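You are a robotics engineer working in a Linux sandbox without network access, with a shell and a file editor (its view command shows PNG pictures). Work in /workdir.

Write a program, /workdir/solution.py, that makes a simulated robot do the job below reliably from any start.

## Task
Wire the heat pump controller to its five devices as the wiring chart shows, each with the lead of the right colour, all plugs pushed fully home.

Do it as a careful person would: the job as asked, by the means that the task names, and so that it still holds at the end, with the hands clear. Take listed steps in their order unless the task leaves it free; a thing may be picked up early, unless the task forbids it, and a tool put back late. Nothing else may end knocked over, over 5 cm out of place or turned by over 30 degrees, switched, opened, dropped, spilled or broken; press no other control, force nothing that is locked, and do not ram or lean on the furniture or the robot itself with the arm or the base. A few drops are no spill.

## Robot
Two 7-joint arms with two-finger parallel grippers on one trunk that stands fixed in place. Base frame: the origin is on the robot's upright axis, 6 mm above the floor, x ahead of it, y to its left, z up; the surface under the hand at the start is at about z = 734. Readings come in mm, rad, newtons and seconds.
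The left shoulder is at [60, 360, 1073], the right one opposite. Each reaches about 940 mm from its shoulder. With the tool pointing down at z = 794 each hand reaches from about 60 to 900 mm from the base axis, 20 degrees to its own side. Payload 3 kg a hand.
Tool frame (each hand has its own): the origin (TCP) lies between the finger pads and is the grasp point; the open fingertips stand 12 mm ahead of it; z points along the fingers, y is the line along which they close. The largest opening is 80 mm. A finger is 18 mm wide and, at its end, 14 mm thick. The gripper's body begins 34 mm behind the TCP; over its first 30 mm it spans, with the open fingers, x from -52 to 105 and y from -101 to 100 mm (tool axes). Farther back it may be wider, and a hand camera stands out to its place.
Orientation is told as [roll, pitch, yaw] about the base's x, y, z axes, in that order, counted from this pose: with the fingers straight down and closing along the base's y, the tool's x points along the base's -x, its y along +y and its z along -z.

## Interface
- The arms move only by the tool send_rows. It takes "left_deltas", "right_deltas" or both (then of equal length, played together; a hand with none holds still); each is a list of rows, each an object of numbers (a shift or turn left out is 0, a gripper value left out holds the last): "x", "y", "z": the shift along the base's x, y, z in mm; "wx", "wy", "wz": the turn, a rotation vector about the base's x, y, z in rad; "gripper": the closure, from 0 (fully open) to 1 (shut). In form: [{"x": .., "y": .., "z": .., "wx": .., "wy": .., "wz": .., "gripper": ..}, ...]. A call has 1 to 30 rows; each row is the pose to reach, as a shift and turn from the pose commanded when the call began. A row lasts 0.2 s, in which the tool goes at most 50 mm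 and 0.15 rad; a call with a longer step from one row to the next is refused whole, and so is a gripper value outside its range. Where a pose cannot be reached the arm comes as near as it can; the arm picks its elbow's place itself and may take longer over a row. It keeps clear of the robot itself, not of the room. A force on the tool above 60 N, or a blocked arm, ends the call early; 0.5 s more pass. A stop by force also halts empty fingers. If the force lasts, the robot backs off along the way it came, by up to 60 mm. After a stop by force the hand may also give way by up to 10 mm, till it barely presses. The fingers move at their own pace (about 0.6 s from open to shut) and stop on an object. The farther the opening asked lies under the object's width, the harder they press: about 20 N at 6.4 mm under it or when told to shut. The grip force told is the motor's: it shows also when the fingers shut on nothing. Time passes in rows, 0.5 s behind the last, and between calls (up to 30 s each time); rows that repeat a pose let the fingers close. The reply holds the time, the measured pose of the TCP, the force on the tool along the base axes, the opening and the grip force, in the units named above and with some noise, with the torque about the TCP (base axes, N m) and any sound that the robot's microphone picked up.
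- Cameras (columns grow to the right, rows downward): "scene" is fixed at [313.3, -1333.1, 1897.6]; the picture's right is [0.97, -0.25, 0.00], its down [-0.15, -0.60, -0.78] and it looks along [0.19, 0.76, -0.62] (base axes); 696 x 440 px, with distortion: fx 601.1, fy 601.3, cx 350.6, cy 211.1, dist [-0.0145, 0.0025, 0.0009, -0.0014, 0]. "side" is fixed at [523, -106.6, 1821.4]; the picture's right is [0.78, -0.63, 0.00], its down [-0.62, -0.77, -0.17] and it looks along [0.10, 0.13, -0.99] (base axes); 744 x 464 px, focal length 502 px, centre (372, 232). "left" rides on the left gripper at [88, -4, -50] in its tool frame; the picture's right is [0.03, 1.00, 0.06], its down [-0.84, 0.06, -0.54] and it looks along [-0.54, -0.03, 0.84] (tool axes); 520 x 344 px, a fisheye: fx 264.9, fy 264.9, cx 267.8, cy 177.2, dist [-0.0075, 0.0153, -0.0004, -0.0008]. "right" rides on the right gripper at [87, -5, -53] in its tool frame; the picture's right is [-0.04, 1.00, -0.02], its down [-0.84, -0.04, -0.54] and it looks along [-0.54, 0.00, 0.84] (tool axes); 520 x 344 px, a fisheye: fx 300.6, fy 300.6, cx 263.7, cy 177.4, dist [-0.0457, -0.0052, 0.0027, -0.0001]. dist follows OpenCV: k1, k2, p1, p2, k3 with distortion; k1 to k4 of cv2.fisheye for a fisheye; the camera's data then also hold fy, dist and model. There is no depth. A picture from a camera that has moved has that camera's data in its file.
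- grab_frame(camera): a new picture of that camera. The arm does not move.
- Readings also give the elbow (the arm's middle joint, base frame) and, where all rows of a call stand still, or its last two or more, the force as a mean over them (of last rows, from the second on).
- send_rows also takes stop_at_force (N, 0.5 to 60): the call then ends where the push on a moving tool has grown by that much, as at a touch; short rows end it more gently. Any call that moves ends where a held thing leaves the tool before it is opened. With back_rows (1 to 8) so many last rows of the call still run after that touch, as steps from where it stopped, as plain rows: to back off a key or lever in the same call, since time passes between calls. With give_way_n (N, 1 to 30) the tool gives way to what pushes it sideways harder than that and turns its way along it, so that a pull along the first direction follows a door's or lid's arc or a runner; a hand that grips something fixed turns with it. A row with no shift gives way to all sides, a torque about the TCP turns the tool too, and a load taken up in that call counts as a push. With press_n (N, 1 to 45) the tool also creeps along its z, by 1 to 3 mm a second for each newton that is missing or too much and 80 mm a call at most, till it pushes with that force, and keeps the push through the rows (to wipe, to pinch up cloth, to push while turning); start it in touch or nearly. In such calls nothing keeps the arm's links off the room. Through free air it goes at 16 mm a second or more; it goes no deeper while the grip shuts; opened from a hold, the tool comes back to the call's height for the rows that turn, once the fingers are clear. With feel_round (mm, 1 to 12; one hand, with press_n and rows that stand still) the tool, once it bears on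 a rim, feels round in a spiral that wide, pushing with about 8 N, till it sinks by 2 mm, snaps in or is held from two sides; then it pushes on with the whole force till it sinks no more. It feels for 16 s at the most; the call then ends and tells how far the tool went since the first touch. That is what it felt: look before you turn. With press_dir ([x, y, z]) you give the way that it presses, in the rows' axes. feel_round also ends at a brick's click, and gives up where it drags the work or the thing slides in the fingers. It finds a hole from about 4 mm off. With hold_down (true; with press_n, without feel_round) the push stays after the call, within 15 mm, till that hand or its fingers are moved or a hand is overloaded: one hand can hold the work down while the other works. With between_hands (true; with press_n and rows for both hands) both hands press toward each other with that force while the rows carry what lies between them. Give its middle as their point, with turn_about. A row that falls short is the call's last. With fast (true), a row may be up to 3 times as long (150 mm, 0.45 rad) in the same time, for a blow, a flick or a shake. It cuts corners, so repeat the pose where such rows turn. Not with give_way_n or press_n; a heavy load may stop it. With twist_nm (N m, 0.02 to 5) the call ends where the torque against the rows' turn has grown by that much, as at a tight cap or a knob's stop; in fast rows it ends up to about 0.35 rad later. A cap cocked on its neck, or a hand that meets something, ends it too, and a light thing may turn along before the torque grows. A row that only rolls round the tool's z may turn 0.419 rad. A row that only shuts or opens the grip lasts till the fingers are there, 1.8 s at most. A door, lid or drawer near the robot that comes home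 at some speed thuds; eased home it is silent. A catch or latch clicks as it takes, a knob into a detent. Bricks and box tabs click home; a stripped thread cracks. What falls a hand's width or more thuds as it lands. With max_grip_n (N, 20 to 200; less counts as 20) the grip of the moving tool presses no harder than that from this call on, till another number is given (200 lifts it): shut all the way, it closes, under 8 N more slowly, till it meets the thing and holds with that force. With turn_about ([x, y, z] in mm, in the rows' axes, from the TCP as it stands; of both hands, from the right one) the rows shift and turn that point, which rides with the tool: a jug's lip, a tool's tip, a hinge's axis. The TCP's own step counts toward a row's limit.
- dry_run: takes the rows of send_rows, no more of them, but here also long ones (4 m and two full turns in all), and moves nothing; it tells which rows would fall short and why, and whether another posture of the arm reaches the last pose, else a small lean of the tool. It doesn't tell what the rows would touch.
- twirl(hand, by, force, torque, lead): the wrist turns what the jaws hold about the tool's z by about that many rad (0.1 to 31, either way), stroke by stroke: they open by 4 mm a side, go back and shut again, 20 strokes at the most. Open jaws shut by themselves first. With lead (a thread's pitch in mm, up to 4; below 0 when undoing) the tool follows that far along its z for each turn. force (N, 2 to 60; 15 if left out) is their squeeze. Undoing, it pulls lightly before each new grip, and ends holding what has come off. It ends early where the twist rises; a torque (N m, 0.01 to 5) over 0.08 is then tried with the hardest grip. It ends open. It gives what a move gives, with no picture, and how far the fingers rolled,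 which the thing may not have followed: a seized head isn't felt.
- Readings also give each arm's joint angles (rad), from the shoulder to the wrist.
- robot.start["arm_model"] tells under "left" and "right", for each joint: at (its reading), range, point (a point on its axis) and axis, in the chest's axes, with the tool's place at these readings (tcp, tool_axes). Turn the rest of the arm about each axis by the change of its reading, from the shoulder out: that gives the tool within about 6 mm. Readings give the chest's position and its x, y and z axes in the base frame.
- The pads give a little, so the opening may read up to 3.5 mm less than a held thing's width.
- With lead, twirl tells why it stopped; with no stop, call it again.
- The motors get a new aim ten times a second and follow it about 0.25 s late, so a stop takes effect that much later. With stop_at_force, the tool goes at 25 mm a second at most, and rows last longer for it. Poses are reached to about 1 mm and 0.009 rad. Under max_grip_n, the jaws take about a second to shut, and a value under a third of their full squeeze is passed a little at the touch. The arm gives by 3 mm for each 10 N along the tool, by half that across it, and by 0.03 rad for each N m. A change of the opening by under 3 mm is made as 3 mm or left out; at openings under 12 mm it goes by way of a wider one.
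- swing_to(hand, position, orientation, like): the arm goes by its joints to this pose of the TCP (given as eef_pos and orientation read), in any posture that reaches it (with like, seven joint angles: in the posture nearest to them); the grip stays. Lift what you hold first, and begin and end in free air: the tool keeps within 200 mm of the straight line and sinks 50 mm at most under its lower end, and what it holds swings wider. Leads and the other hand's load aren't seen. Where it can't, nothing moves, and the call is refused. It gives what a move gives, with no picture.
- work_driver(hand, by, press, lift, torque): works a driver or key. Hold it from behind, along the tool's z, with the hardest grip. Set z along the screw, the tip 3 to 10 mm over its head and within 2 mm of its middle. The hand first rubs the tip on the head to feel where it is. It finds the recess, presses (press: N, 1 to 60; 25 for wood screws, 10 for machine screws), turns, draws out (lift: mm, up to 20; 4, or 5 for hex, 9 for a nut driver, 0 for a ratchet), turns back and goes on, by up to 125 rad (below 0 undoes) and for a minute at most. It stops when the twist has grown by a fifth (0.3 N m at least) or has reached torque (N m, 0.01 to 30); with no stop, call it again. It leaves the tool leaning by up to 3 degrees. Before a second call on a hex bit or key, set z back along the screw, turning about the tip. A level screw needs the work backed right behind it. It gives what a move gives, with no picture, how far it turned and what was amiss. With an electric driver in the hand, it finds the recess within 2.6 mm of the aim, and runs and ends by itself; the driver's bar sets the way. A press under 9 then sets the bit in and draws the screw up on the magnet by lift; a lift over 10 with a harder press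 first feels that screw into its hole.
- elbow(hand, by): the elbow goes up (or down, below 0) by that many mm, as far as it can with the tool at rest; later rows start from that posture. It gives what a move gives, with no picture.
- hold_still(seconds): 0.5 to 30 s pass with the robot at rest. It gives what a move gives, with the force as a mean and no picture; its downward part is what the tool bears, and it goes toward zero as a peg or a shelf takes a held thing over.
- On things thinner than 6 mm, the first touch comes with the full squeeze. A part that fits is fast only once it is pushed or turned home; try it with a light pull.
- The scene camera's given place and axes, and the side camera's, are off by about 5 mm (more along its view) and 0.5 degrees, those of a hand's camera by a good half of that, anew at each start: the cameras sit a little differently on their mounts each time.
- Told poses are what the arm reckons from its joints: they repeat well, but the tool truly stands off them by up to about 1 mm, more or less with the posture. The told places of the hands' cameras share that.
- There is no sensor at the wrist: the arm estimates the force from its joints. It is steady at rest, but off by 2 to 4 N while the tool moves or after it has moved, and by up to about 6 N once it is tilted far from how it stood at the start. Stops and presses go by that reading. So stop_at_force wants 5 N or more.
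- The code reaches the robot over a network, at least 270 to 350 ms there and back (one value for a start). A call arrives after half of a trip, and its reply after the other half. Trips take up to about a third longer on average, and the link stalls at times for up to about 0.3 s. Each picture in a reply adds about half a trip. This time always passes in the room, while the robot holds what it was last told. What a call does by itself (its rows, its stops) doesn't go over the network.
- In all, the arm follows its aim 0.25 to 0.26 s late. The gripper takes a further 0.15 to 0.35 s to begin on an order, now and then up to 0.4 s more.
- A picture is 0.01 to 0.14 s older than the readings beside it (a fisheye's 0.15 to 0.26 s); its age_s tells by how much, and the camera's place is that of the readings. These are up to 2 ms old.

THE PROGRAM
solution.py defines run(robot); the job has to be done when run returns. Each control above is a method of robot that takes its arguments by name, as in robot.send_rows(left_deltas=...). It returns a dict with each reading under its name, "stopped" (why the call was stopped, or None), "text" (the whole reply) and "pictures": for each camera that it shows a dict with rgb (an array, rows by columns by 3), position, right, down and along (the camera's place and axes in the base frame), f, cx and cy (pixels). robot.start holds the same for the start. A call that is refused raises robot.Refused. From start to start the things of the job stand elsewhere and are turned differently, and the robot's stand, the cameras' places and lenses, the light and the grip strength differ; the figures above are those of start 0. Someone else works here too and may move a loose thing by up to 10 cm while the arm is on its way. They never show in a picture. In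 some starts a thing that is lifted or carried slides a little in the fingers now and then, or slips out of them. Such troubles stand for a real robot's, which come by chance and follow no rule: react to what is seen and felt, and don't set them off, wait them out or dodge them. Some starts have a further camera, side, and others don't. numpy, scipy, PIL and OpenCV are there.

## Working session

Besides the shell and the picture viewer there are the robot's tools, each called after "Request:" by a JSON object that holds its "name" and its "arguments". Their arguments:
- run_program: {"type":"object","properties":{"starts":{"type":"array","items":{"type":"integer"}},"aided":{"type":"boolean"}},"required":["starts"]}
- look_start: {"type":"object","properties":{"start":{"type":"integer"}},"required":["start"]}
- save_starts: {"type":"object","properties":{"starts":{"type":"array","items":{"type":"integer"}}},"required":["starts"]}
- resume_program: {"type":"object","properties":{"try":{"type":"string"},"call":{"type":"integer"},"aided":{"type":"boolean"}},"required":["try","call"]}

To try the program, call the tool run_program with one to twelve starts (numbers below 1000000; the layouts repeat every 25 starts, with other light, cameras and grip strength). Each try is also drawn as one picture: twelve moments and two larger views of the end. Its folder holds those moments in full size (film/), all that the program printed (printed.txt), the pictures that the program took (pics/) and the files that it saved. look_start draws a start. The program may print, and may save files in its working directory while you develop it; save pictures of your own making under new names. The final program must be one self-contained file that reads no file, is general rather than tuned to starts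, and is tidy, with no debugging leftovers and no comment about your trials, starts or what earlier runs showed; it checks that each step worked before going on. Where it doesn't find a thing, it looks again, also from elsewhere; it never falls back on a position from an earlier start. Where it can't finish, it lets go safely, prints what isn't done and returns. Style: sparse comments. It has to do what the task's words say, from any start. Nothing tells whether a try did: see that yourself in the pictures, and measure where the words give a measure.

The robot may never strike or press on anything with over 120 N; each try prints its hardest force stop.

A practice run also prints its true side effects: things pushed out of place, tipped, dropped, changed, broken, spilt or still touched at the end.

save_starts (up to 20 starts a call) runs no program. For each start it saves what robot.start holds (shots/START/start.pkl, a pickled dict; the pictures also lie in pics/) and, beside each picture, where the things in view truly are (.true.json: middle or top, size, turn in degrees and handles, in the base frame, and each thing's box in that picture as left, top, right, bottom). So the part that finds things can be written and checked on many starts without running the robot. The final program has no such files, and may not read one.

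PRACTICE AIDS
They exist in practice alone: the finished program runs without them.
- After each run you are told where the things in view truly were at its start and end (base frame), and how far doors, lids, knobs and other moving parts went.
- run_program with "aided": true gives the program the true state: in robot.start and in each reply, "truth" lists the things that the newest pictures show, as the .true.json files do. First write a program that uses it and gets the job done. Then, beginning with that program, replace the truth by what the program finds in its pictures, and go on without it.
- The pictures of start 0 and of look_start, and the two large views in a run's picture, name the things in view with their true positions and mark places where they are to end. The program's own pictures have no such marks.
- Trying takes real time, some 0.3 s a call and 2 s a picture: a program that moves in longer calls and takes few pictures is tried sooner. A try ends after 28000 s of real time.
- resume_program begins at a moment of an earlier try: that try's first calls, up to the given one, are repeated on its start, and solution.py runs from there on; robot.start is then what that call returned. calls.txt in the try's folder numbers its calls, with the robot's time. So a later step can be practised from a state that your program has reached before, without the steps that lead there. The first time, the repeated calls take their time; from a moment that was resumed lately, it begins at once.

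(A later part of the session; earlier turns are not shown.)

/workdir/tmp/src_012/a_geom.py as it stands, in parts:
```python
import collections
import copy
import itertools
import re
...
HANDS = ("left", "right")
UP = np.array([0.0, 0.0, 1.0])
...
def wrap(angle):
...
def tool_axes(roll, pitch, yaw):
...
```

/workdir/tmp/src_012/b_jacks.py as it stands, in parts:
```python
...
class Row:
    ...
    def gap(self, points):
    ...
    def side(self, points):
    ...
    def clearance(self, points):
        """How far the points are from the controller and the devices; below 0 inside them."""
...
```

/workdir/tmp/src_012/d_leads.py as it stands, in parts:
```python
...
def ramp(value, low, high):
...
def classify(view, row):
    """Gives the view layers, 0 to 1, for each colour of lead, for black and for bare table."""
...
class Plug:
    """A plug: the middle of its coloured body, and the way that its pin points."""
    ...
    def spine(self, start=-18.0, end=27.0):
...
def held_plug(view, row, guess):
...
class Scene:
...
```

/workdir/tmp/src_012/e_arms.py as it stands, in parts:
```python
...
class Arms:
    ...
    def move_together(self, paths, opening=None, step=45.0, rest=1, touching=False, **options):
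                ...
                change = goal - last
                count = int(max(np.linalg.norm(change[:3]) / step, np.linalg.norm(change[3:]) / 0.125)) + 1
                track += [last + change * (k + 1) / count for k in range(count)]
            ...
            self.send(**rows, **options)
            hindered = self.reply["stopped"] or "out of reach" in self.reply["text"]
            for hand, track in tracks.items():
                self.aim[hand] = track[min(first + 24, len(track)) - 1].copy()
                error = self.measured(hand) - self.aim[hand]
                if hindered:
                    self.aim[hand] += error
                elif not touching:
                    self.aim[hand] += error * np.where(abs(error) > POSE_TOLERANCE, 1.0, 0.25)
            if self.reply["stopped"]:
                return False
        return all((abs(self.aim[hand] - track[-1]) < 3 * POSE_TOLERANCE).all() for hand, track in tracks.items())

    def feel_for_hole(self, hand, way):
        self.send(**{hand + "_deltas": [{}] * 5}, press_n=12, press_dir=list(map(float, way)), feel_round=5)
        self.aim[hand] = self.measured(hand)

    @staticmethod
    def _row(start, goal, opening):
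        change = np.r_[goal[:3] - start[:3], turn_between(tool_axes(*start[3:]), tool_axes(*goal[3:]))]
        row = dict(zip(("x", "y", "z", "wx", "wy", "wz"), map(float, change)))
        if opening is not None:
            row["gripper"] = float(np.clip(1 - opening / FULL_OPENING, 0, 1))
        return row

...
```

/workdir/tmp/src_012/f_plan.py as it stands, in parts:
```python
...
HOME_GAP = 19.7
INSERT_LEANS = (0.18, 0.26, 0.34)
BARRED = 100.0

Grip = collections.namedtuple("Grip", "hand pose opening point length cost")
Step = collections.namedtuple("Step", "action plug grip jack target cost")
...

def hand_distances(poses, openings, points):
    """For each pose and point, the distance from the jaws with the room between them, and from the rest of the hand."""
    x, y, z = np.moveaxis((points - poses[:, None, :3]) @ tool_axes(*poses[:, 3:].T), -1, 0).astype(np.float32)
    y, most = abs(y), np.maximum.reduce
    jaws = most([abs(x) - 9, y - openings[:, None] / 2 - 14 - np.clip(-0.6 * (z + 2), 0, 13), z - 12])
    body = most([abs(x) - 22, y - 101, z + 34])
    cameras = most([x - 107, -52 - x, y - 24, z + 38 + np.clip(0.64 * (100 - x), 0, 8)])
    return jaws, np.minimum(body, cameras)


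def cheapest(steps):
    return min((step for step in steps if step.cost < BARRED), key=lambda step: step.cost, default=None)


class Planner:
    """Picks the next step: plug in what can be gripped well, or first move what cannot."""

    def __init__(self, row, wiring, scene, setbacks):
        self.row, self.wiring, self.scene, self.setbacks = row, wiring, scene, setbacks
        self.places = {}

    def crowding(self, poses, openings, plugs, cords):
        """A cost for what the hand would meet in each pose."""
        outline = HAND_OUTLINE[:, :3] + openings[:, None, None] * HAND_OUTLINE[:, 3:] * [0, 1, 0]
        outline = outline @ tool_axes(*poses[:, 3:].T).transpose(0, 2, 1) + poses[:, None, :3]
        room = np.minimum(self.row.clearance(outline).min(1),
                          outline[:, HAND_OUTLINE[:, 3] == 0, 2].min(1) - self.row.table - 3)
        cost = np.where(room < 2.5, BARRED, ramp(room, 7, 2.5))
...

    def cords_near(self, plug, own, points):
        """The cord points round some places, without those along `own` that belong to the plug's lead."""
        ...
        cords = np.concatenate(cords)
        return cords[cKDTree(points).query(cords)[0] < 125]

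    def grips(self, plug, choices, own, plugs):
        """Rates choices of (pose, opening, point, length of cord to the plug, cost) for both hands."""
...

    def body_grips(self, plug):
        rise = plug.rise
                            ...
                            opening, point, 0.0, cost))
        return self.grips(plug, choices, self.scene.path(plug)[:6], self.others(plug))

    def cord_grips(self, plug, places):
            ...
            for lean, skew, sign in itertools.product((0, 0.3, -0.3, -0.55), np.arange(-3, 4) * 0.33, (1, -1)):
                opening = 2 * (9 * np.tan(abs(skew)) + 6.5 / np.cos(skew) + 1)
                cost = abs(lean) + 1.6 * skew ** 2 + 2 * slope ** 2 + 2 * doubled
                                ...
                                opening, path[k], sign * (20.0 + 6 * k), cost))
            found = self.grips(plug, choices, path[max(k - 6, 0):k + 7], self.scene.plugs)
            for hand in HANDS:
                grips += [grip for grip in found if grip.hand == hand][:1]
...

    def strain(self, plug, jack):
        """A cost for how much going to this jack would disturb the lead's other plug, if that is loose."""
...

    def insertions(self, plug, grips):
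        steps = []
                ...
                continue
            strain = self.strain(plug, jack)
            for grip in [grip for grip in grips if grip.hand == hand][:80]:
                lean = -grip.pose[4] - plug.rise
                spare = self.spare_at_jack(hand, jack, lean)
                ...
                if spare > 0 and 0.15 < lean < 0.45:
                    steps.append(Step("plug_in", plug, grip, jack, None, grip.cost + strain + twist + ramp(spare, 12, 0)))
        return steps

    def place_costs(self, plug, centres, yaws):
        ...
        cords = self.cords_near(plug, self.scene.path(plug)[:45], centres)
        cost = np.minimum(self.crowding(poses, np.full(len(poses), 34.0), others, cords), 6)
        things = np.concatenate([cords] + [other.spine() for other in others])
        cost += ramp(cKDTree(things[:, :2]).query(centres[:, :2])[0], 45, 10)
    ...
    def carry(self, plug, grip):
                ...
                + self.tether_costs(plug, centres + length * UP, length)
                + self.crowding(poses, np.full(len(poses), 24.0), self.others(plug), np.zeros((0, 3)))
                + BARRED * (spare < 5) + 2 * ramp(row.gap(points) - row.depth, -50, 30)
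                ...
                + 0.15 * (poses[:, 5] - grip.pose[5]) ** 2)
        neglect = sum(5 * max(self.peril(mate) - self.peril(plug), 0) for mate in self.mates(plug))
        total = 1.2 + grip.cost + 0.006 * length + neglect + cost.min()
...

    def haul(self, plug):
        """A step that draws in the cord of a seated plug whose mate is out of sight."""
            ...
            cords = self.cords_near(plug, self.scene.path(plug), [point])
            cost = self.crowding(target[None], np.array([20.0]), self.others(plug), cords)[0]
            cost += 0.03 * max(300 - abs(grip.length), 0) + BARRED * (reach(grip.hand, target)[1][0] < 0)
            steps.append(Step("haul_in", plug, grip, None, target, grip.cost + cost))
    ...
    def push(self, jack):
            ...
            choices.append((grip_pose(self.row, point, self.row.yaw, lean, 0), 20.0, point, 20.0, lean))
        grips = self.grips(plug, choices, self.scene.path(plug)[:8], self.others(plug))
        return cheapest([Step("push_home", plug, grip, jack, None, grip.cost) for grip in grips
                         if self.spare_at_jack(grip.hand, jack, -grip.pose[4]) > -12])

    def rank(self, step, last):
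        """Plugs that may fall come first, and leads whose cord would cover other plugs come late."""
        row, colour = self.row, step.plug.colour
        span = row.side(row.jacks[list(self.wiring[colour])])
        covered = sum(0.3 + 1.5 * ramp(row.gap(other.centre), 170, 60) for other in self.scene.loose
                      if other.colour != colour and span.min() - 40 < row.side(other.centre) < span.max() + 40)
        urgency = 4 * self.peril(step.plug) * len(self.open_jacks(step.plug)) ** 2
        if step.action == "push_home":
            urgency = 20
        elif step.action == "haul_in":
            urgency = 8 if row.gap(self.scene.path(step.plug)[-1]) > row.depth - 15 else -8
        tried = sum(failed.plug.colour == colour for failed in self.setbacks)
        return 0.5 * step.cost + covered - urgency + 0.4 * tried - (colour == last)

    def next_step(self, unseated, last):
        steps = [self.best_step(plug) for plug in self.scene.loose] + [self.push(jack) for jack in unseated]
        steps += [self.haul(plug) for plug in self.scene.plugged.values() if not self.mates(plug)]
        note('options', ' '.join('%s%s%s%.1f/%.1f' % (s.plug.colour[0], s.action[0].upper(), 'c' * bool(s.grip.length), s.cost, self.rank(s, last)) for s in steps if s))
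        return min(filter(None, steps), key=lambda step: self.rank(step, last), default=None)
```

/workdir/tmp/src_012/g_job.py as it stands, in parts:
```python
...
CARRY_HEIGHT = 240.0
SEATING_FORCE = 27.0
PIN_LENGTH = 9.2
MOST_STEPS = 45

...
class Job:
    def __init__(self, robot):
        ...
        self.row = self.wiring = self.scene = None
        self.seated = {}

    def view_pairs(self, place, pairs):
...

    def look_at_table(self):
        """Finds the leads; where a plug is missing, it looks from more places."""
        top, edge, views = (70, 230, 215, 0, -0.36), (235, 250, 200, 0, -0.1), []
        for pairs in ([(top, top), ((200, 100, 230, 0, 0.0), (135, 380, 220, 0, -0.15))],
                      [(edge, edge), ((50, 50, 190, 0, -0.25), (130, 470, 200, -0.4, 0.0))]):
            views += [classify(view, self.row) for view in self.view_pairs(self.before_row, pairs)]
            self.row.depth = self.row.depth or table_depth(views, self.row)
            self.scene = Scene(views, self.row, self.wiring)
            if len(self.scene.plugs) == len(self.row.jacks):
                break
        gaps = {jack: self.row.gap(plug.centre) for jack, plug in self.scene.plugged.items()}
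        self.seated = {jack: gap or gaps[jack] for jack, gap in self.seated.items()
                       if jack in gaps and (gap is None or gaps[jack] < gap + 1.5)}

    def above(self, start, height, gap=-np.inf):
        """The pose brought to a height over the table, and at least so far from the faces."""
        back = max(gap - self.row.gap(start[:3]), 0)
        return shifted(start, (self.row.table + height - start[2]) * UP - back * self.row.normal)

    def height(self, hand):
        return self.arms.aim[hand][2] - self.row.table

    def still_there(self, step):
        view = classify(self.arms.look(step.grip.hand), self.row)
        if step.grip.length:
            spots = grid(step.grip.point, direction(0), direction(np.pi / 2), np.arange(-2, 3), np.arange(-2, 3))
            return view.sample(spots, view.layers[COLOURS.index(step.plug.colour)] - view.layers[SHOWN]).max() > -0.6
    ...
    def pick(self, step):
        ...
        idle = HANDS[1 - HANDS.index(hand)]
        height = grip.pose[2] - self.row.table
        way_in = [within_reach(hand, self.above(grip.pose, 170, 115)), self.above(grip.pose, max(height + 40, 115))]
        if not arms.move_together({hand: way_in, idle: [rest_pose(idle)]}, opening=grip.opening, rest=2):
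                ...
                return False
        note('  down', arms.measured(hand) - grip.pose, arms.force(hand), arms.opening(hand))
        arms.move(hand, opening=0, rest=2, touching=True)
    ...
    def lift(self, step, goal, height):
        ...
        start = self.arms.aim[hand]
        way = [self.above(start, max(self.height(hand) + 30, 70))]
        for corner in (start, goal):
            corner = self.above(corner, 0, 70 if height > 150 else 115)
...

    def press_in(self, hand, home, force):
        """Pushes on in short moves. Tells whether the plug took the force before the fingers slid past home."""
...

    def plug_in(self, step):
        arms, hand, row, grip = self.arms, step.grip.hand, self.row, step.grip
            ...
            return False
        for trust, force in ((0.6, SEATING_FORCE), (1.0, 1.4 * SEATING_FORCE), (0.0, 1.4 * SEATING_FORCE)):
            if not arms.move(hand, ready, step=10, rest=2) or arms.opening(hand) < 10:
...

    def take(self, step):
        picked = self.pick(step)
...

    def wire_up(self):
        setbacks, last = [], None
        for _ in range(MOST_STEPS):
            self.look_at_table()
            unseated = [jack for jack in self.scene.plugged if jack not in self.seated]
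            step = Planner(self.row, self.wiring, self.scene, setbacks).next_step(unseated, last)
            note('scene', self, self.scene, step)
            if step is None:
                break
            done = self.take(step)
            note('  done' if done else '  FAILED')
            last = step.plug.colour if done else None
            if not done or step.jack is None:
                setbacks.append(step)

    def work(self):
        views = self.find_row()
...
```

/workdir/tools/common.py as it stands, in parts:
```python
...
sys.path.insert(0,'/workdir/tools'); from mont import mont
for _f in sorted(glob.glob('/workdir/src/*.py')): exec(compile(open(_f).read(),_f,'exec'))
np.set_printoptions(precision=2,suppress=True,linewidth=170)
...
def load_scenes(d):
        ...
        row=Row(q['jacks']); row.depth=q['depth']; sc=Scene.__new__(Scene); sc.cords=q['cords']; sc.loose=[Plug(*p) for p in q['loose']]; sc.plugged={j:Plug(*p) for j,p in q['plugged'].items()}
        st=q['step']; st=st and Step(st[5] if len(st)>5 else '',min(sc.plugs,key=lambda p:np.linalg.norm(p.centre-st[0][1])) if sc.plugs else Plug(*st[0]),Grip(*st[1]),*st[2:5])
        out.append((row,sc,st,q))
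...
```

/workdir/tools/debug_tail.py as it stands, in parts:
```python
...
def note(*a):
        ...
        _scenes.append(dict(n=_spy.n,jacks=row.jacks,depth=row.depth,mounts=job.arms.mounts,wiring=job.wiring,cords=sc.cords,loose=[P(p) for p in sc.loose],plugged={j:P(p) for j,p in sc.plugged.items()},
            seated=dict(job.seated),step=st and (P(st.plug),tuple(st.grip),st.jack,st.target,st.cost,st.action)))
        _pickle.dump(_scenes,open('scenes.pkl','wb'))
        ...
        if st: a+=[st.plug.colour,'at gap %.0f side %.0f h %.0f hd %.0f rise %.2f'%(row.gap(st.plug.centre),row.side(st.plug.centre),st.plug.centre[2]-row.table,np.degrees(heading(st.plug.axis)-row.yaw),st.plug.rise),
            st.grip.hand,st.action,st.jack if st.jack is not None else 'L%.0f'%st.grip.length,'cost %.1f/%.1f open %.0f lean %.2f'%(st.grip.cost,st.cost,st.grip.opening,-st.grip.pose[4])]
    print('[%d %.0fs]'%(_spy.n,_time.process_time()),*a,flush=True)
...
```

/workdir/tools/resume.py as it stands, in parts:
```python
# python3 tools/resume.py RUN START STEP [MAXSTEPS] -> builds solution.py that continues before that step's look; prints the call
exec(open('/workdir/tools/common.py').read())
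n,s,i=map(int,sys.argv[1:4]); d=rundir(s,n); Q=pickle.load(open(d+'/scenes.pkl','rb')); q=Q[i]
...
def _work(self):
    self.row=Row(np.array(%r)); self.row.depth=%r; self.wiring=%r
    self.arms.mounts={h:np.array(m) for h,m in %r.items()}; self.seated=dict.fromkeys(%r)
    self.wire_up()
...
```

```bash
cd /workdir && python3 - <<'E'
import re
p='src/f_plan.py'; s=open(p).read()
def rep(a,b,cnt=1):
    global s
    assert s.count(a)>=1,a
    s=s.replace(a,b)
def between(a,b,new):
    global s
    i=s.index(a); j=s.index(b,i) if b else len(s); s=s[:i]+new+s[j:]
rep('"hand pose opening point length cost"','"hand pose opening entry point length cost"')
rep('INSERT_LEANS = (0.18, 0.26, 0.34)\n','INSERT_LEANS = (0.18, 0.26, 0.34)\nSIDE_ENTRIES = (0, 18, -18, 32, -32)\n')
between('def hand_distances','def cheapest','''def hand_distances(poses, openings, points):
    """For each pose and point, the distance from the hand, which includes the room between the jaws."""
    x, y, z = np.moveaxis((points - poses[:, None, :3]) @ tool_axes(*poses[:, 3:].T), -1, 0).astype(np.float32)
    y, most = abs(y), np.maximum.reduce
    jaws = most([abs(x) - 9, y - openings[:, None] / 2 - 14 - np.clip(-0.6 * (z + 2), 0, 13), z - 12])
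    body = most([abs(x) - 22, y - 101, z + 34])
    cameras = most([x - 107, -52 - x, y - 24, z + 38 + np.clip(0.64 * (100 - x), 0, 8)])
    return np.minimum.reduce([jaws, body, cameras])


def tangle(poses, openings, cords, caught, pinned):
    """The cost of coming down with cords between the fingertips (caught) or under them (pinned)."""
    tips = poses[:, :3] + 10 * tool_axes(*poses[:, 3:].T)[:, :, 2]
    x, y, z = np.moveaxis(cords - tips[:, None], -1, 0)
    cos, sin = np.cos(poses[:, 5:]), np.sin(poses[:, 5:])
    along, across = abs(x * cos + y * sin) - 9, abs(y * cos - x * sin) - openings[:, None] / 2
    cost = np.maximum(caught * ramp(np.maximum(along, across), 3, -1),
                      pinned * ramp(np.maximum(along, across - 14), 3, -1))
    return (cost * ramp(z, -9, -5)).max(1, initial=0)


def hover(length):
    """How far above its grip the hand can move sideways over a cord or a plug."""
    return 12.0 if length else 18.0


''')
between('    def crowding','    def cords_near','''    def obstruction(self, poses, openings, plugs):
        """A cost for the devices, the table and the plugs that the hand would meet in each pose."""
        outline = HAND_OUTLINE[:, :3] + openings[:, None, None] * HAND_OUTLINE[:, 3:] * [0, 1, 0]
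        outline = outline @ tool_axes(*poses[:, 3:].T).transpose(0, 2, 1) + poses[:, None, :3]
        room = np.minimum(self.row.clearance(outline).min(1),
                          outline[:, HAND_OUTLINE[:, 3] == 0, 2].min(1) - self.row.table - 3)
        spines = np.reshape([plug.spine() for plug in plugs], (-1, 3))
        radii = np.tile([3, 4, 7, 7, 7, 7, 7.7, 7, 3, 2], len(plugs))
        nearest = (hand_distances(poses, openings, spines) - radii).min(1, initial=99)
        return np.where(room < 2.5, BARRED, ramp(room, 7, 2.5)) + 12 * ramp(nearest, 3, -4) ** 2

''')
rep('return cords[cKDTree(points).query(cords)[0] < 125]','return cords[cKDTree(np.asarray(points)[:, :2]).query(cords[:, :2])[0] < 80]')
between('    def grips(self','    def body_grips','''    def grips(self, choices, plugs, cords, caught, pinned):
        """Rates choices of (pose, opening, point, length of cord to the plug, cost) for both hands.

        Where cords hang above a grip, the hand may come down beside them and push them aside."""
        poses, openings, points, lengths, costs = map(np.array, zip(*choices))
        low = cords[:, 2] < points[0, 2] + hover(lengths[0]) - 3
        costs = costs + self.obstruction(poses, openings, plugs) + tangle(poses, openings, cords, caught * low, pinned * low)
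        entries = np.multiply.outer(SIDE_ENTRIES, tool_axes(*poses[:, 3:].T)[:, :, 1])
        ways = [tangle(poses, openings, cords[~low], 6, 3.5)]
        for entry in entries[1:] if ways[0].any() else ():
            beside = np.c_[poses[:, :3] + entry + hover(lengths[0]) * UP, poses[:, 3:]]
            ways.append(0.3 + 0.015 * np.linalg.norm(entry[0]) + tangle(beside, openings, cords[~low], 6, 3.5)
                        + self.obstruction(beside, openings, plugs))
        costs += np.min(ways, 0)
        entries = entries[np.argmin(ways, 0), range(len(poses))]
        for failed in self.setbacks:
            same = np.linalg.norm(points - failed.grip.point, axis=1) < 15
            costs += same * np.where(abs(wrap(poses[:, 5] - failed.grip.pose[5])) < 0.2, 1.5, 0.7)
        grips = []
        for hand in HANDS:
            turned, spare = reach(hand, poses)
            spare = np.minimum(spare, reach(hand, np.c_[poses[:, :3] + entries, poses[:, 3:]])[1])
            total = costs + 0.5 * ramp(spare, 25, 0) + 0.1 * abs(turned[:, 5]) - 0.0005 * SIDE[hand] * poses[:, 1]
            grips += [Grip(hand, turned[k], openings[k], entries[k], points[k], lengths[k], total[k])
                      for k in np.flatnonzero((spare > 0) & (costs < BARRED))]
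        return sorted(grips, key=lambda grip: grip.cost)

''')
rep('''        return self.grips(plug, choices, self.scene.path(plug)[:6], self.others(plug))
''','''        cords = self.cords_near(plug, self.scene.path(plug)[:6], [plug.centre])
        over = ramp(cords[:, 2] - plug.centre[2], -3, 3)
        return self.grips(choices, self.others(plug), cords, 1 + 6 * over, 1.4 + 3 * over)
''')
rep("opening = 2 * (9 * np.tan(abs(skew)) + 6.5 / np.cos(skew) + 1)","opening = 2 * (9 * np.tan(abs(skew)) + 6.5 / np.cos(skew))")
rep('''            found = self.grips(plug, choices, path[max(k - 6, 0):k + 7], self.scene.plugs)
''','''            cords = self.cords_near(plug, path[max(k - 6, 0):k + 7], path[k:k + 1])
            flat = (k > 3) * ramp(path[k, 2] - self.row.table, 8, 5)
            found = self.grips(choices, self.scene.plugs, cords, 5, 1.2 + 3 * flat)
''')
between('    def strain','    def insertions','''    def harm(self, step):
        """A cost for how much a step would disturb the lead's other plug, or put loose plugs in the shade of this one."""
        row, plug, cost = self.row, step.plug, 0.0
        for mate in (mate for mate in self.mates(plug) if mate in self.scene.loose):
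            if step.action == "plug_in":
                goal = row.jacks[step.jack]
                its_side = np.sign(np.cross(plug.axis, mate.centre - plug.centre)[2])
                crossed = ramp(its_side * (row.side(goal) - row.side(mate.centre)), -60, 60)
                cost += 5 * self.peril(mate) + crossed + ramp(np.linalg.norm(goal - mate.centre), 280, 450) * 2
            else:
                cost += 5 * max(self.peril(mate) - self.peril(plug), 0)
        for other in self.scene.loose:
            if step.action == "plug_in" and other is not plug:
                aside = abs(row.side(other.centre) - row.side(row.jacks[step.jack]))
                cost += 2.5 * ramp(aside, 75, 30) * ramp(row.gap(other.centre), 170, 90)
        return cost

''')
rep("            strain = self.strain(plug, jack)\n","")
rep("            for grip in [grip for grip in grips if grip.hand == hand][:80]:\n","            ways = []\n            for grip in [grip for grip in grips if grip.hand == hand][:80]:\n")
rep('''                    steps.append(Step("plug_in", plug, grip, jack, None, grip.cost + strain + twist + ramp(spare, 12, 0)))
        return steps''','''                    ways.append(Step("plug_in", plug, grip, jack, None, grip.cost + twist + ramp(spare, 12, 0)))
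            steps.append(cheapest(ways))
        return list(filter(None, steps))''')
rep('''        cost = np.minimum(self.crowding(poses, np.full(len(poses), 34.0), others, cords), 6)
''','''        openings = np.full(len(poses), 34.0)
        cost = np.minimum(self.obstruction(poses, openings, others) + tangle(poses, openings, cords, 2, 2), 6)
''')
rep("self.crowding(poses, np.full(len(poses), 24.0), self.others(plug), np.zeros((0, 3)))","self.obstruction(poses, np.full(len(poses), 24.0), self.others(plug))")
between("        neglect = sum","    def haul",'''        return Step("lay_down", plug, grip, None, poses[cost.argmin()], 1.2 + self.unwieldy(plug, grip) + cost.min())

    def unwieldy(self, plug, grip):
        """A grip's cost for carrying: far from the plug it gives little control, least of all over a wholly loose lead."""
        free_ends = len(self.open_jacks(plug))
        return grip.cost + 0.01 * abs(grip.length) + 2 * free_ends ** 2 * ramp(abs(grip.length), 105, 190)

    def steps_for(self, plug):
        grips = self.body_grips(plug)
        steps = self.insertions(plug, grips)
        if min((step.cost for step in steps), default=BARRED) > 2.8:
            by_cord = self.cord_grips(plug, (2, 4, *range(3, 36, 2)))
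            by_cord.sort(key=lambda grip: self.unwieldy(plug, grip))
            for hand in HANDS:
                for choices, count in ((grips, 1), (by_cord, 3)):
                    steps += [self.carry(plug, grip) for grip in [grip for grip in choices if grip.hand == hand][:count]]
        return steps

''')
rep('''            cost = self.crowding(target[None], np.array([20.0]), self.others(plug), cords)[0]
''','''            opening = np.array([20.0])
            cost = (self.obstruction(target[None], opening, self.others(plug)) + tangle(target[None], opening, cords, 2, 2))[0]
''')
rep('''        grips = self.grips(plug, choices, self.scene.path(plug)[:8], self.others(plug))
''','''        grips = self.grips(choices, self.others(plug), self.cords_near(plug, self.scene.path(plug)[:8], [point]), 2, 1)
''')
between("    def rank",None,'''    def rank(self, step, last):
        """Plugs that may fall come first, and leads whose cord would cover other plugs come late."""
        row, colour = self.row, step.plug.colour
        spans = {name: row.side(row.jacks[list(jacks)]) for name, jacks in self.wiring.items()}
        covered = 0.0
        for other in self.scene.loose:
            if other.colour != colour and spans[colour].min() - 40 < row.side(other.centre) < spans[colour].max() + 40:
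                taut_if_hooked = ramp(abs(spans[colour].mean() - spans[other.colour].mean()) - CORD_LENGTH, -180, -100)
                covered += 0.3 + (1 + 3 * taut_if_hooked) * ramp(row.gap(other.centre), 190, 70)
        urgency = 4 * self.peril(step.plug) * len(self.open_jacks(step.plug)) ** 2
        if step.action == "push_home":
            urgency = 20
        elif step.action == "haul_in":
            urgency = 8 if row.gap(self.scene.path(step.plug)[-1]) > row.depth - 15 else -8
        if last and last.plug.colour == colour:
            urgency += 4 if last.jack is None and step.jack is not None else 1
        tried = sum(failed.plug.colour == colour for failed in self.setbacks)
        return 0.7 * step.cost + 0.5 * self.harm(step) + covered - urgency + 0.4 * tried

    def next_step(self, unseated, last):
        steps = [self.push(jack) for jack in unseated]
        steps += [self.haul(plug) for plug in self.scene.plugged.values() if not self.mates(plug)]
        for plug in self.scene.loose:
            ways = [step for step in self.steps_for(plug) if step.cost < BARRED]
            steps.append(min(ways, key=lambda step: step.cost + 0.5 * self.harm(step), default=None))
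        note('options', ' '.join('%s%s%s%.1f/%.1f' % (s.plug.colour[0], s.action[0].upper(), ('%d:' % s.grip.length) * bool(s.grip.length), s.cost, self.rank(s, last)) for s in steps if s))
        return min(filter(None, steps), key=lambda step: self.rank(step, last), default=None)
''')
open(p,'w').write(s)
E
python3 tmp/v8.py 2>&1 | cut -c1-220
```

```text
0 10 options rP1.1/1.9 rP2.6/2.5 gP2.1/1.4 gP1.2/10.0 bL86:2.6/5.1 bL98:2.7/5.1 yP1.2/-4.4 yP1.1/12.5 wP0.4/-8.4 wP0.4/7.2
2 10 options rP0.8/2.0 rP0.7/1.3 gP1.8/-7.6 gP2.2/11.7 bP0.6/6.3 bL-38:3.2/5.8 yL38:2.2/4.2 yL-38:2.2/10.0 wP0.3/-14.3 wP0.3/4.5
8 10 options rL38:4.4/3.1 rL50:6.4/4.5 gL-44:1.8/5.7 gL-38:2.1/1.0 bP1.4/7.2 bL62:5.0/9.0 yL38:3.3/10.2 yL-38:3.1/10.0 wP2.6/5.1 wL-62:2.5/2.9
10 10 options rL74:3.1/3.4 rP1.7/3.5 gP0.4/-5.2 gP2.0/7.3 bP0.5/4.4 bP0.5/5.0 yP0.9/0.6 yP0.8/1.1 wP0.7/-7.4 wP1.6/5.0
11 10 options rP0.5/2.0 rL-38:2.8/2.9 gL-44:3.8/7.4 gL-50:4.0/7.5 bL-44:4.9/7.9 yP0.5/1.6 yP0.5/11.5 wL50:6.9/8.3 wL-32:3.2/5.7
13 10 options rP2.2/2.4 rL-62:4.2/3.2 gP0.3/-6.7 gP0.3/12.4 bL230:14.7/13.8 bL-44:5.1/7.1 yP0.7/6.2 yP0.8/10.5 wP0.5/-4.9 wP0.5/7.0
14 10 options rL98:4.4/5.2 rL86:4.3/5.1 gP2.1/6.7 gP0.8/5.3 bL50:2.9/7.4 bL86:4.8/8.7 yP1.2/-4.2 yP0.9/12.6 wP0.4/-7.5 wP0.4/5.5
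16 10 options rL-38:4.1/4.0 rL62:6.2/5.5 gP1.1/-7.1 gP0.4/12.2 bL-44:8.5/9.8 bL38:4.0/6.6 yP1.0/-3.2 yP2.0/12.7 wP2.4/-0.5 wP2.7/-0.2
22 10 options rL98:3.5/2.9 rL-44:4.9/3.9 gP0.9/8.9 gP0.5/9.2 bL-86:4.2/7.5 bL134:6.1/8.9 yP0.4/10.4 yP0.5/14.2 wP0.4/-10.8 wP0.4/8.2
23 10 options rP1.8/2.3 rP0.5/2.4 gP0.5/-3.4 gP1.8/12.3 bP3.3/8.9 bL-44:3.2/7.9 yP0.7/6.7 yP0.7/8.2 wP0.4/-8.4 wP0.4/5.9
24 10 options rP1.1/2.2 rL74:5.2/4.5 gL38:2.1/6.3 gL38:1.8/8.3 bP1.0/8.6 bL62:4.3/10.0 yP0.4/7.9 yP0.4/8.4 wL-32:2.3/5.2 wL-62:2.6/-1.9
31 10 options rP0.5/1.3 rL62:4.6/3.6 gP0.7/-4.5 gP0.7/12.9 bL98:2.6/7.7 bL98:5.3/9.5 yP0.4/10.0 yP0.4/10.5 wP0.4/-6.0 wP0.5/5.7
1.3313140869140625
```

```bash
cd /workdir && cat > tools/ed.py <<'E'
class Ed:
    def __init__(s,p): s.p='/workdir/src/'+p+'.py'; s.s=open(s.p).read()
    def rep(s,a,b):
        assert s.s.count(a)==1,(s.s.count(a),a); s.s=s.s.replace(a,b); s.save()
    def all(s,a,b):
        assert a in s.s,a; s.s=s.s.replace(a,b); s.save()
    def between(s,a,b,new):
        i=s.s.index(a); j=s.s.index(b,i) if b else len(s.s); s.s=s.s[:i]+new+s.s[j:]; s.save()
    def save(s): open(s.p,'w').write(s.s)
E
python3 - <<'E'
exec(open('/workdir/tools/ed.py').read())
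e=Ed('f_plan')
e.rep("covered += 0.3 + (1 + 3 * taut_if_hooked) * ramp(row.gap(other.centre), 190, 70)","covered += 0.3 + (1 + 3 * taut_if_hooked / max(free_ends, 1) ** 2) * ramp(row.gap(other.centre), 190, 70)")
e.rep("        row, colour = self.row, step.plug.colour\n","        row, colour, free_ends = self.row, step.plug.colour, len(self.open_jacks(step.plug))\n")
e.rep("urgency = 4 * self.peril(step.plug) * len(self.open_jacks(step.plug)) ** 2","urgency = 4 * self.peril(step.plug) * free_ends ** 2")

e=Ed('e_arms')
e.rep("np.linalg.norm(change[3:]) / 0.125","np.linalg.norm(change[3:]) / 0.12")
e.between("            hindered = self.reply","    def feel_for_hole",'''            hindered = self.reply["stopped"] or "out of reach" in self.reply["text"]
            astray = False
            for hand, track in tracks.items():
                self.aim[hand] = track[min(first + 24, len(track)) - 1].copy()
                error = self.measured(hand) - self.aim[hand]
                if hindered or not touching:
                    self.aim[hand] += error * np.where(bool(hindered) | (abs(error) > POSE_TOLERANCE), 1.0, 0.25)
                    astray |= np.linalg.norm(error[:3]) > 4.9 or np.linalg.norm(error[3:]) > 0.028
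            if self.reply["stopped"] or astray:
                return False
        return True

    def straighten(self, hand):
        """Brings an elbow that has wandered sideways back over the arm."""
        if abs(self.reply[hand + "_joint angles"][2]) > 0.55:
            rest, outward = rest_pose(hand), 0.28 * SIDE[hand]
            with contextlib.suppress(self.robot.Refused):
                self.reply = self.robot.swing_to(hand=hand, position=rest[:3].tolist(), orientation=rest[3:].tolist(),
                                                 like=[outward, -0.3, 0, 2.4, 0, 1.0, outward])
                self.aim[hand] = self.measured(hand, 0.0)
            note('  straightened', hand, self.reply[hand + "_joint angles"], self.reply["stopped"])

''')
e=Ed('a_geom'); e.rep("import copy\n","import contextlib\nimport copy\n")

e=Ed('g_job')
e.rep("SEATING_FORCE = 27.0","SEATING_FORCE = 46.0")
e.rep("MOST_STEPS = 45","MOST_STEPS = 40")
e.rep("        self.seated = {}\n","        self.seated, self.pushes, self.setbacks = set(), collections.Counter(), []\n")
e.between("    def look_at_table","    def above",'''    def look_at_table(self):
        """Finds the leads; where a plug is missing, it looks from more places."""
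        top, edge = (70, 230, 215, 0, -0.36), (235, 250, 200, 0, -0.1)
        usual = [(top, top), ((200, 100, 230, 0, 0.0), (135, 380, 220, 0, -0.15))]
        further = [(edge, edge), ((50, 50, 190, 0, -0.25), (130, 470, 200, -0.4, 0.0))]
        everything = len(self.row.jacks)
        before, views = len(self.scene.plugs) if self.scene else everything, []
        for pairs, enough in ((usual, everything), (further, before), (usual, 0)):
            views = views[-6:] + [classify(view, self.row) for view in self.view_pairs(self.before_row, pairs)]
            self.row.depth = self.row.depth or table_depth(views, self.row)
            self.scene = Scene(views, self.row, self.wiring)
            if len(self.scene.plugs) >= enough:
                break
        self.check_seats()

    def check_seats(self):
        """Keeps as seated what still looks so, and judges more strictly after a plug was heard to pop."""
        allowed = 1.4 if "pop" in self.arms.sounds else 2.8
        self.arms.sounds.clear()
        self.seated = {jack for jack, plug in self.scene.plugged.items()
                       if jack in self.seated and self.shortfall(plug, jack) < allowed + self.pushes[jack]}

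    def shortfall(self, plug, jack):
        return (self.row.jacks[jack] - plug.centre) @ self.row.normal - HOME_GAP * self.row.scale

''')
e.between("        height = grip.pose[2] - self.row.table\n","        note('  down'",'''        beside, height = shifted(grip.pose, grip.entry), grip.pose[2] - self.row.table
        way_in = [within_reach(hand, self.above(beside, 170, 115)), self.above(beside, max(height + 40, 115))]
        if not arms.move_together({hand: way_in, idle: [rest_pose(idle)]}, opening=grip.opening, rest=2):
            return False
        arms.straighten(idle)
        if not self.still_there(step) or not arms.move(hand, self.above(beside, height + 30), step=13):
            return False
        across = [self.above(corner, height + hover(grip.length)) for corner in (beside, grip.pose) if grip.entry.any()]
        if not arms.move(hand, *across, grip.pose, step=5, rest=0, stop_at_force=18, touching=True):
            note('  touched early', arms.aim[hand][2] - grip.pose[2], arms.force(hand))
            if arms.aim[hand][2] > grip.pose[2] + 5:
                return False
''')
e.rep('''        way = [self.above(start, max(self.height(hand) + 30, 70))]
''','''        in_a_jack = np.linalg.norm(self.row.jacks - step.plug.centre - 20 * step.plug.axis, axis=1).min() < 10
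        way = [shifted(start, -15 * self.row.normal)] * in_a_jack
        way.append(self.above((way + [start])[0], max(self.height(hand) + 30, 70)))
''')
e.rep("        way = [shifted(start, -15 * self.row.normal)] * in_a_jack","        way = [shifted(start, -15 * self.row.normal)] if in_a_jack else []")
e.between("    def press_in","    def plug_in",'''    def press_in(self, hand, home, heard):
        """Pushes on in short moves till the plug has snapped in and bears on its stop, or will go no farther."""
        arms, normal, rocked = self.arms, self.row.normal, 0
        for _ in range(12):
            push, depth = -arms.force(hand) @ normal, (arms.measured(hand) - home)[:3] @ normal
            snapped = "snap" in arms.sounds[heard:]
            note('    at %.1f force %.1f' % (depth, push), arms.sounds[heard:])
            if not snapped and push > 28 + 10 * rocked:
                rocked += 1
                arms.move(hand, *(shifted(arms.aim[hand], z * UP) for z in (3, 3, -2.5, -2.5, 0)), step=3, touching=True)
            elif push > SEATING_FORCE or depth > 6:
                break
            else:
                ahead = min((SEATING_FORCE + 4 - push) / 6.5, 3.0)
                arms.move(hand, shifted(arms.aim[hand], ahead * normal), step=2, touching=True)
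                if snapped:
                    break
        note('    at %.1f force %.1f' % ((arms.measured(hand) - home)[:3] @ normal, -arms.force(hand) @ normal), arms.sounds[heard:])
        return "snap" in arms.sounds[heard:]

''')
e.between("        for trust, force in","    def take",'''        doubts = sum(failed.plug.colour == step.plug.colour and failed.action == "plug_in" for failed in self.setbacks)
        for trust in (0.6, 1.0, 0.0):
            if not arms.move(hand, ready, step=10, rest=2) or arms.opening(hand) < 10:
                return False
            guess = Plug(step.plug.colour, arms.measured(hand)[:3] + expected, row.normal)
            seen = held_plug(arms.look(hand), row, guess)
            note('inhand %.2f' % seen.score, (seen.centre - guess.centre) @ np.c_[row.normal, -row.right, UP], np.degrees(seen.axis[2]).round(1), arms.force(hand))
            if seen.score < 0.5 - 0.04 * doubts:
                return False
            share = trust * (seen.score > 0.6)
            home = shifted(level, -expected - share * (seen.centre - guess.centre))
            aimed = shifted(home, -share * 28 * seen.axis[2] * UP)
            heard = len(arms.sounds)
            arms.move(hand, shifted(aimed, -16 * row.normal), step=5)
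            arms.move(hand, shifted(aimed, -6 * row.normal), shifted(home, -3.5 * row.normal), step=2.5, touching=True)
            entered = (arms.measured(hand) - home)[:3] @ row.normal + PIN_LENGTH
            if -arms.force(hand) @ row.normal > 7 and entered < 2.2 and "snap" not in arms.sounds[heard:]:
                note('    missed', entered, arms.force(hand))
                arms.move(hand, shifted(aimed, (entered - PIN_LENGTH - 2) * row.normal), step=4)
                arms.feel_for_hole(hand, row.normal)
            if self.press_in(hand, home, heard):
                self.seated.add(step.jack)
                self.pushes[step.jack] = 0
                return True
            if (arms.measured(hand) - home)[:3] @ row.normal > 6:
                if -arms.force(hand) @ row.normal > 10:
                    return True
                break
        arms.move(hand, ready, step=10)
        return False

    def push_home(self, step):
        hand, row = step.grip.hand, self.row
        home = shifted(step.grip.pose, (self.shortfall(step.plug, step.jack) + 2.5) * row.normal)
        self.pushes[step.jack] += 1
        if self.press_in(hand, home, len(self.arms.sounds)) or -self.arms.force(hand) @ row.normal > SEATING_FORCE - 8:
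            self.seated.add(step.jack)
        return step.jack in self.seated

''')
e.between("    def wire_up","    def work",'''    def wire_up(self):
        last = None
        self.look_at_table()
        for _ in range(MOST_STEPS):
            unseated = set(self.scene.plugged) - self.seated
            step = Planner(self.row, self.wiring, self.scene, self.setbacks).next_step(unseated, last)
            note('scene', self, self.scene, step)
            if step is None:
                break
            last = step if self.take(step) else None
            note('  done' if last else '  FAILED')
            if last is None or step.jack is None:
                self.setbacks.append(step)
            self.look_at_table()

''')
E
sed -i 's/seated=dict(job.seated)/seated=set(job.seated)/' tools/debug_tail.py
sed -i "s/'cost %.1f\/%.1f open %.0f lean %.2f'%(st.grip.cost,st.cost,st.grip.opening,/'cost %.1f\/%.1f open %.0f%s lean %.2f'%(st.grip.cost,st.cost,st.grip.opening,'e%.0f'%np.linalg.norm(st.grip.entry) if st.grip.entry.any() else '',/" tools/debug_tail.py
sed -i 's/self.seated=dict.fromkeys(%r)/self.seated=set(%r)/' tools/resume.py
python3 - <<'E'
s=open('/workdir/tools/common.py').read()
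s=s.replace("Grip(*st[1])","Grip(*(st[1] if len(st[1])==7 else (*st[1][:3],np.zeros(3),*st[1][3:])))")
open('/workdir/tools/common.py','w').write(s)
E
cat > tools/replan.py <<'E'
# replan.py RUN S:k,k ... : present planner on logged scenes
exec(open('/workdir/tools/common.py').read())
ims=[];labs=[]
for a in sys.argv[2:]:
    s,ks=a.split(':'); Q=load_scenes(rundir(int(s),int(sys.argv[1])))
    for k in map(int,ks.split(',')):
        r,sc,st,q=Q[k]; t=time.time(); print(s,k,end=' '); new=Planner(r,q['wiring'],sc,[]).next_step([],None)
        if new: print('   ->',new.plug.colour,new.action,new.jack,new.grip.length,'entry %d'%np.linalg.norm(new.grip.entry),'%.1fs'%(time.time()-t))
        ims.append(draw_step(r,sc,[new],0.5)); labs.append('%s/%d'%(s,k))
mont(ims,'/workdir/tmp/a.png',3,1,labels=labs)
E
python3 tools/replan.py 12 0:6,8,12,13,22 8:12 11:3,11,16 13:9,18 31:3
```

```text
0 6 options rP1.5/1.7 gP1.2/10.0 gL50:2.0/0.6 bL86:2.5/3.7 yL98:2.5/11.0 wL5.5/8.5
   -> green lay_down None 50.0 entry 0 1.3s
0 8 options rL86:2.4/2.4 gP1.2/8.0 gP8.7/3.1 bL98:2.6/3.8 yL98:2.5/11.0 wL5.2/8.3
   -> red lay_down None 86.0 entry 0 1.3s
0 12 options rL-38:3.8/3.6 gP0.6/5.9 gP0.4/5.7 yL62:2.9/5.8 wP4.6/7.1
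   -> red lay_down None -38.0 entry 31 0.9s
0 13 options rL-38:4.6/4.2 gP0.3/5.4 gP0.4/4.6 bL122:4.2/4.7 yP0.6/8.6 wL44:2.1/4.9
   -> red lay_down None -38.0 entry 31 1.2s
0 22 options rL-38:3.2/2.2 gL32:3.4/4.6 bL86:3.8/2.7
   -> red lay_down None -38.0 entry 18 1.5s
8 12 options yL62:5.9/4.9 wL44:9.4/6.6 wP13.5/9.4
   -> yellow lay_down None 62.0 entry 18 0.9s
11 3 options rL44:4.1/3.9 gL-38:3.7/8.6 gL-50:3.9/8.7 bL-44:5.3/7.4 yP0.4/9.8 wL-38:3.1/5.0 wL-62:7.1/7.8
   -> red lay_down None 44.0 entry 0 2.3s
11 11 options gL-50:4.6/4.5 gL-62:4.8/4.7 wL38:3.9/2.8 wL50:7.0/4.9
   -> white lay_down None 38.0 entry 31 1.7s
11 16 options gL86:3.6/2.5
   -> green lay_down None 86.0 entry 17 0.6s
13 9 options gL38:3.0/4.4 bL50:3.5/3.6 yL110:3.3/6.4
   -> blue lay_down None 50.0 entry 31 1.7s
13 18 options gL50:3.4/2.4
   -> green lay_down None 50.0 entry 18 0.5s
31 3 options rP1.8/2.4 gP0.5/6.8 bL110:5.3/7.4 bL98:3.1/5.9 yP0.9/6.6 yL38:2.0/6.7 wL44:2.0/4.8
   -> red plug_in 1 0.0 entry 32 2.0s
```

View /workdir/tmp/a.png

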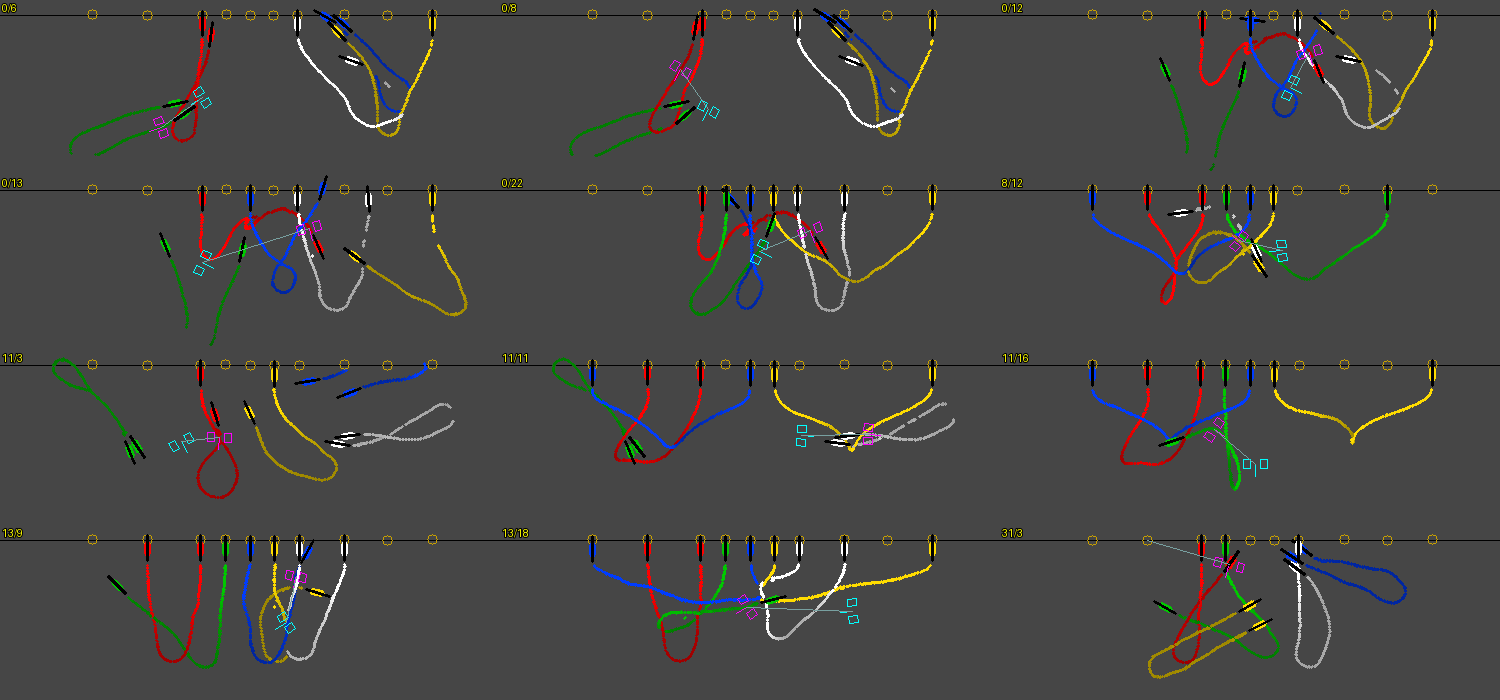

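```bash
cd /workdir && python3 - <<'E'
exec(open('/workdir/tools/ed.py').read())
e=Ed('f_plan')
e.rep('''        spines = np.reshape([plug.spine() for plug in plugs], (-1, 3))
        radii = np.tile([3, 4, 7, 7, 7, 7, 7.7, 7, 3, 2], len(plugs))
''','''        stubs = [plug.spine(-44, -22) for plug in plugs if plug not in self.scene.loose]
        spines = np.reshape([plug.spine() for plug in plugs] + stubs, (-1, 3))
        radii = np.r_[np.tile([3, 4, 7, 7, 7, 7, 7.7, 7, 3, 2], len(plugs)), np.tile(np.linspace(-10, 2, 10), len(stubs))]
''')
E
python3 tools/replan.py 12 31:3 13:9 && tools/build.sh debug
```

```text
31 3 options rL44:2.4/2.5 gP0.5/6.8 bL110:5.3/7.4 bL98:3.1/5.9 yP0.9/6.6 yL38:2.0/6.7 wL44:2.0/4.8
   -> red lay_down None 44.0 entry 0 2.5s
13 9 options gL38:3.0/4.4 bL50:3.5/3.6 yL110:3.3/6.4
   -> blue lay_down None 50.0 entry 31 1.9s
1439 solution.py
```

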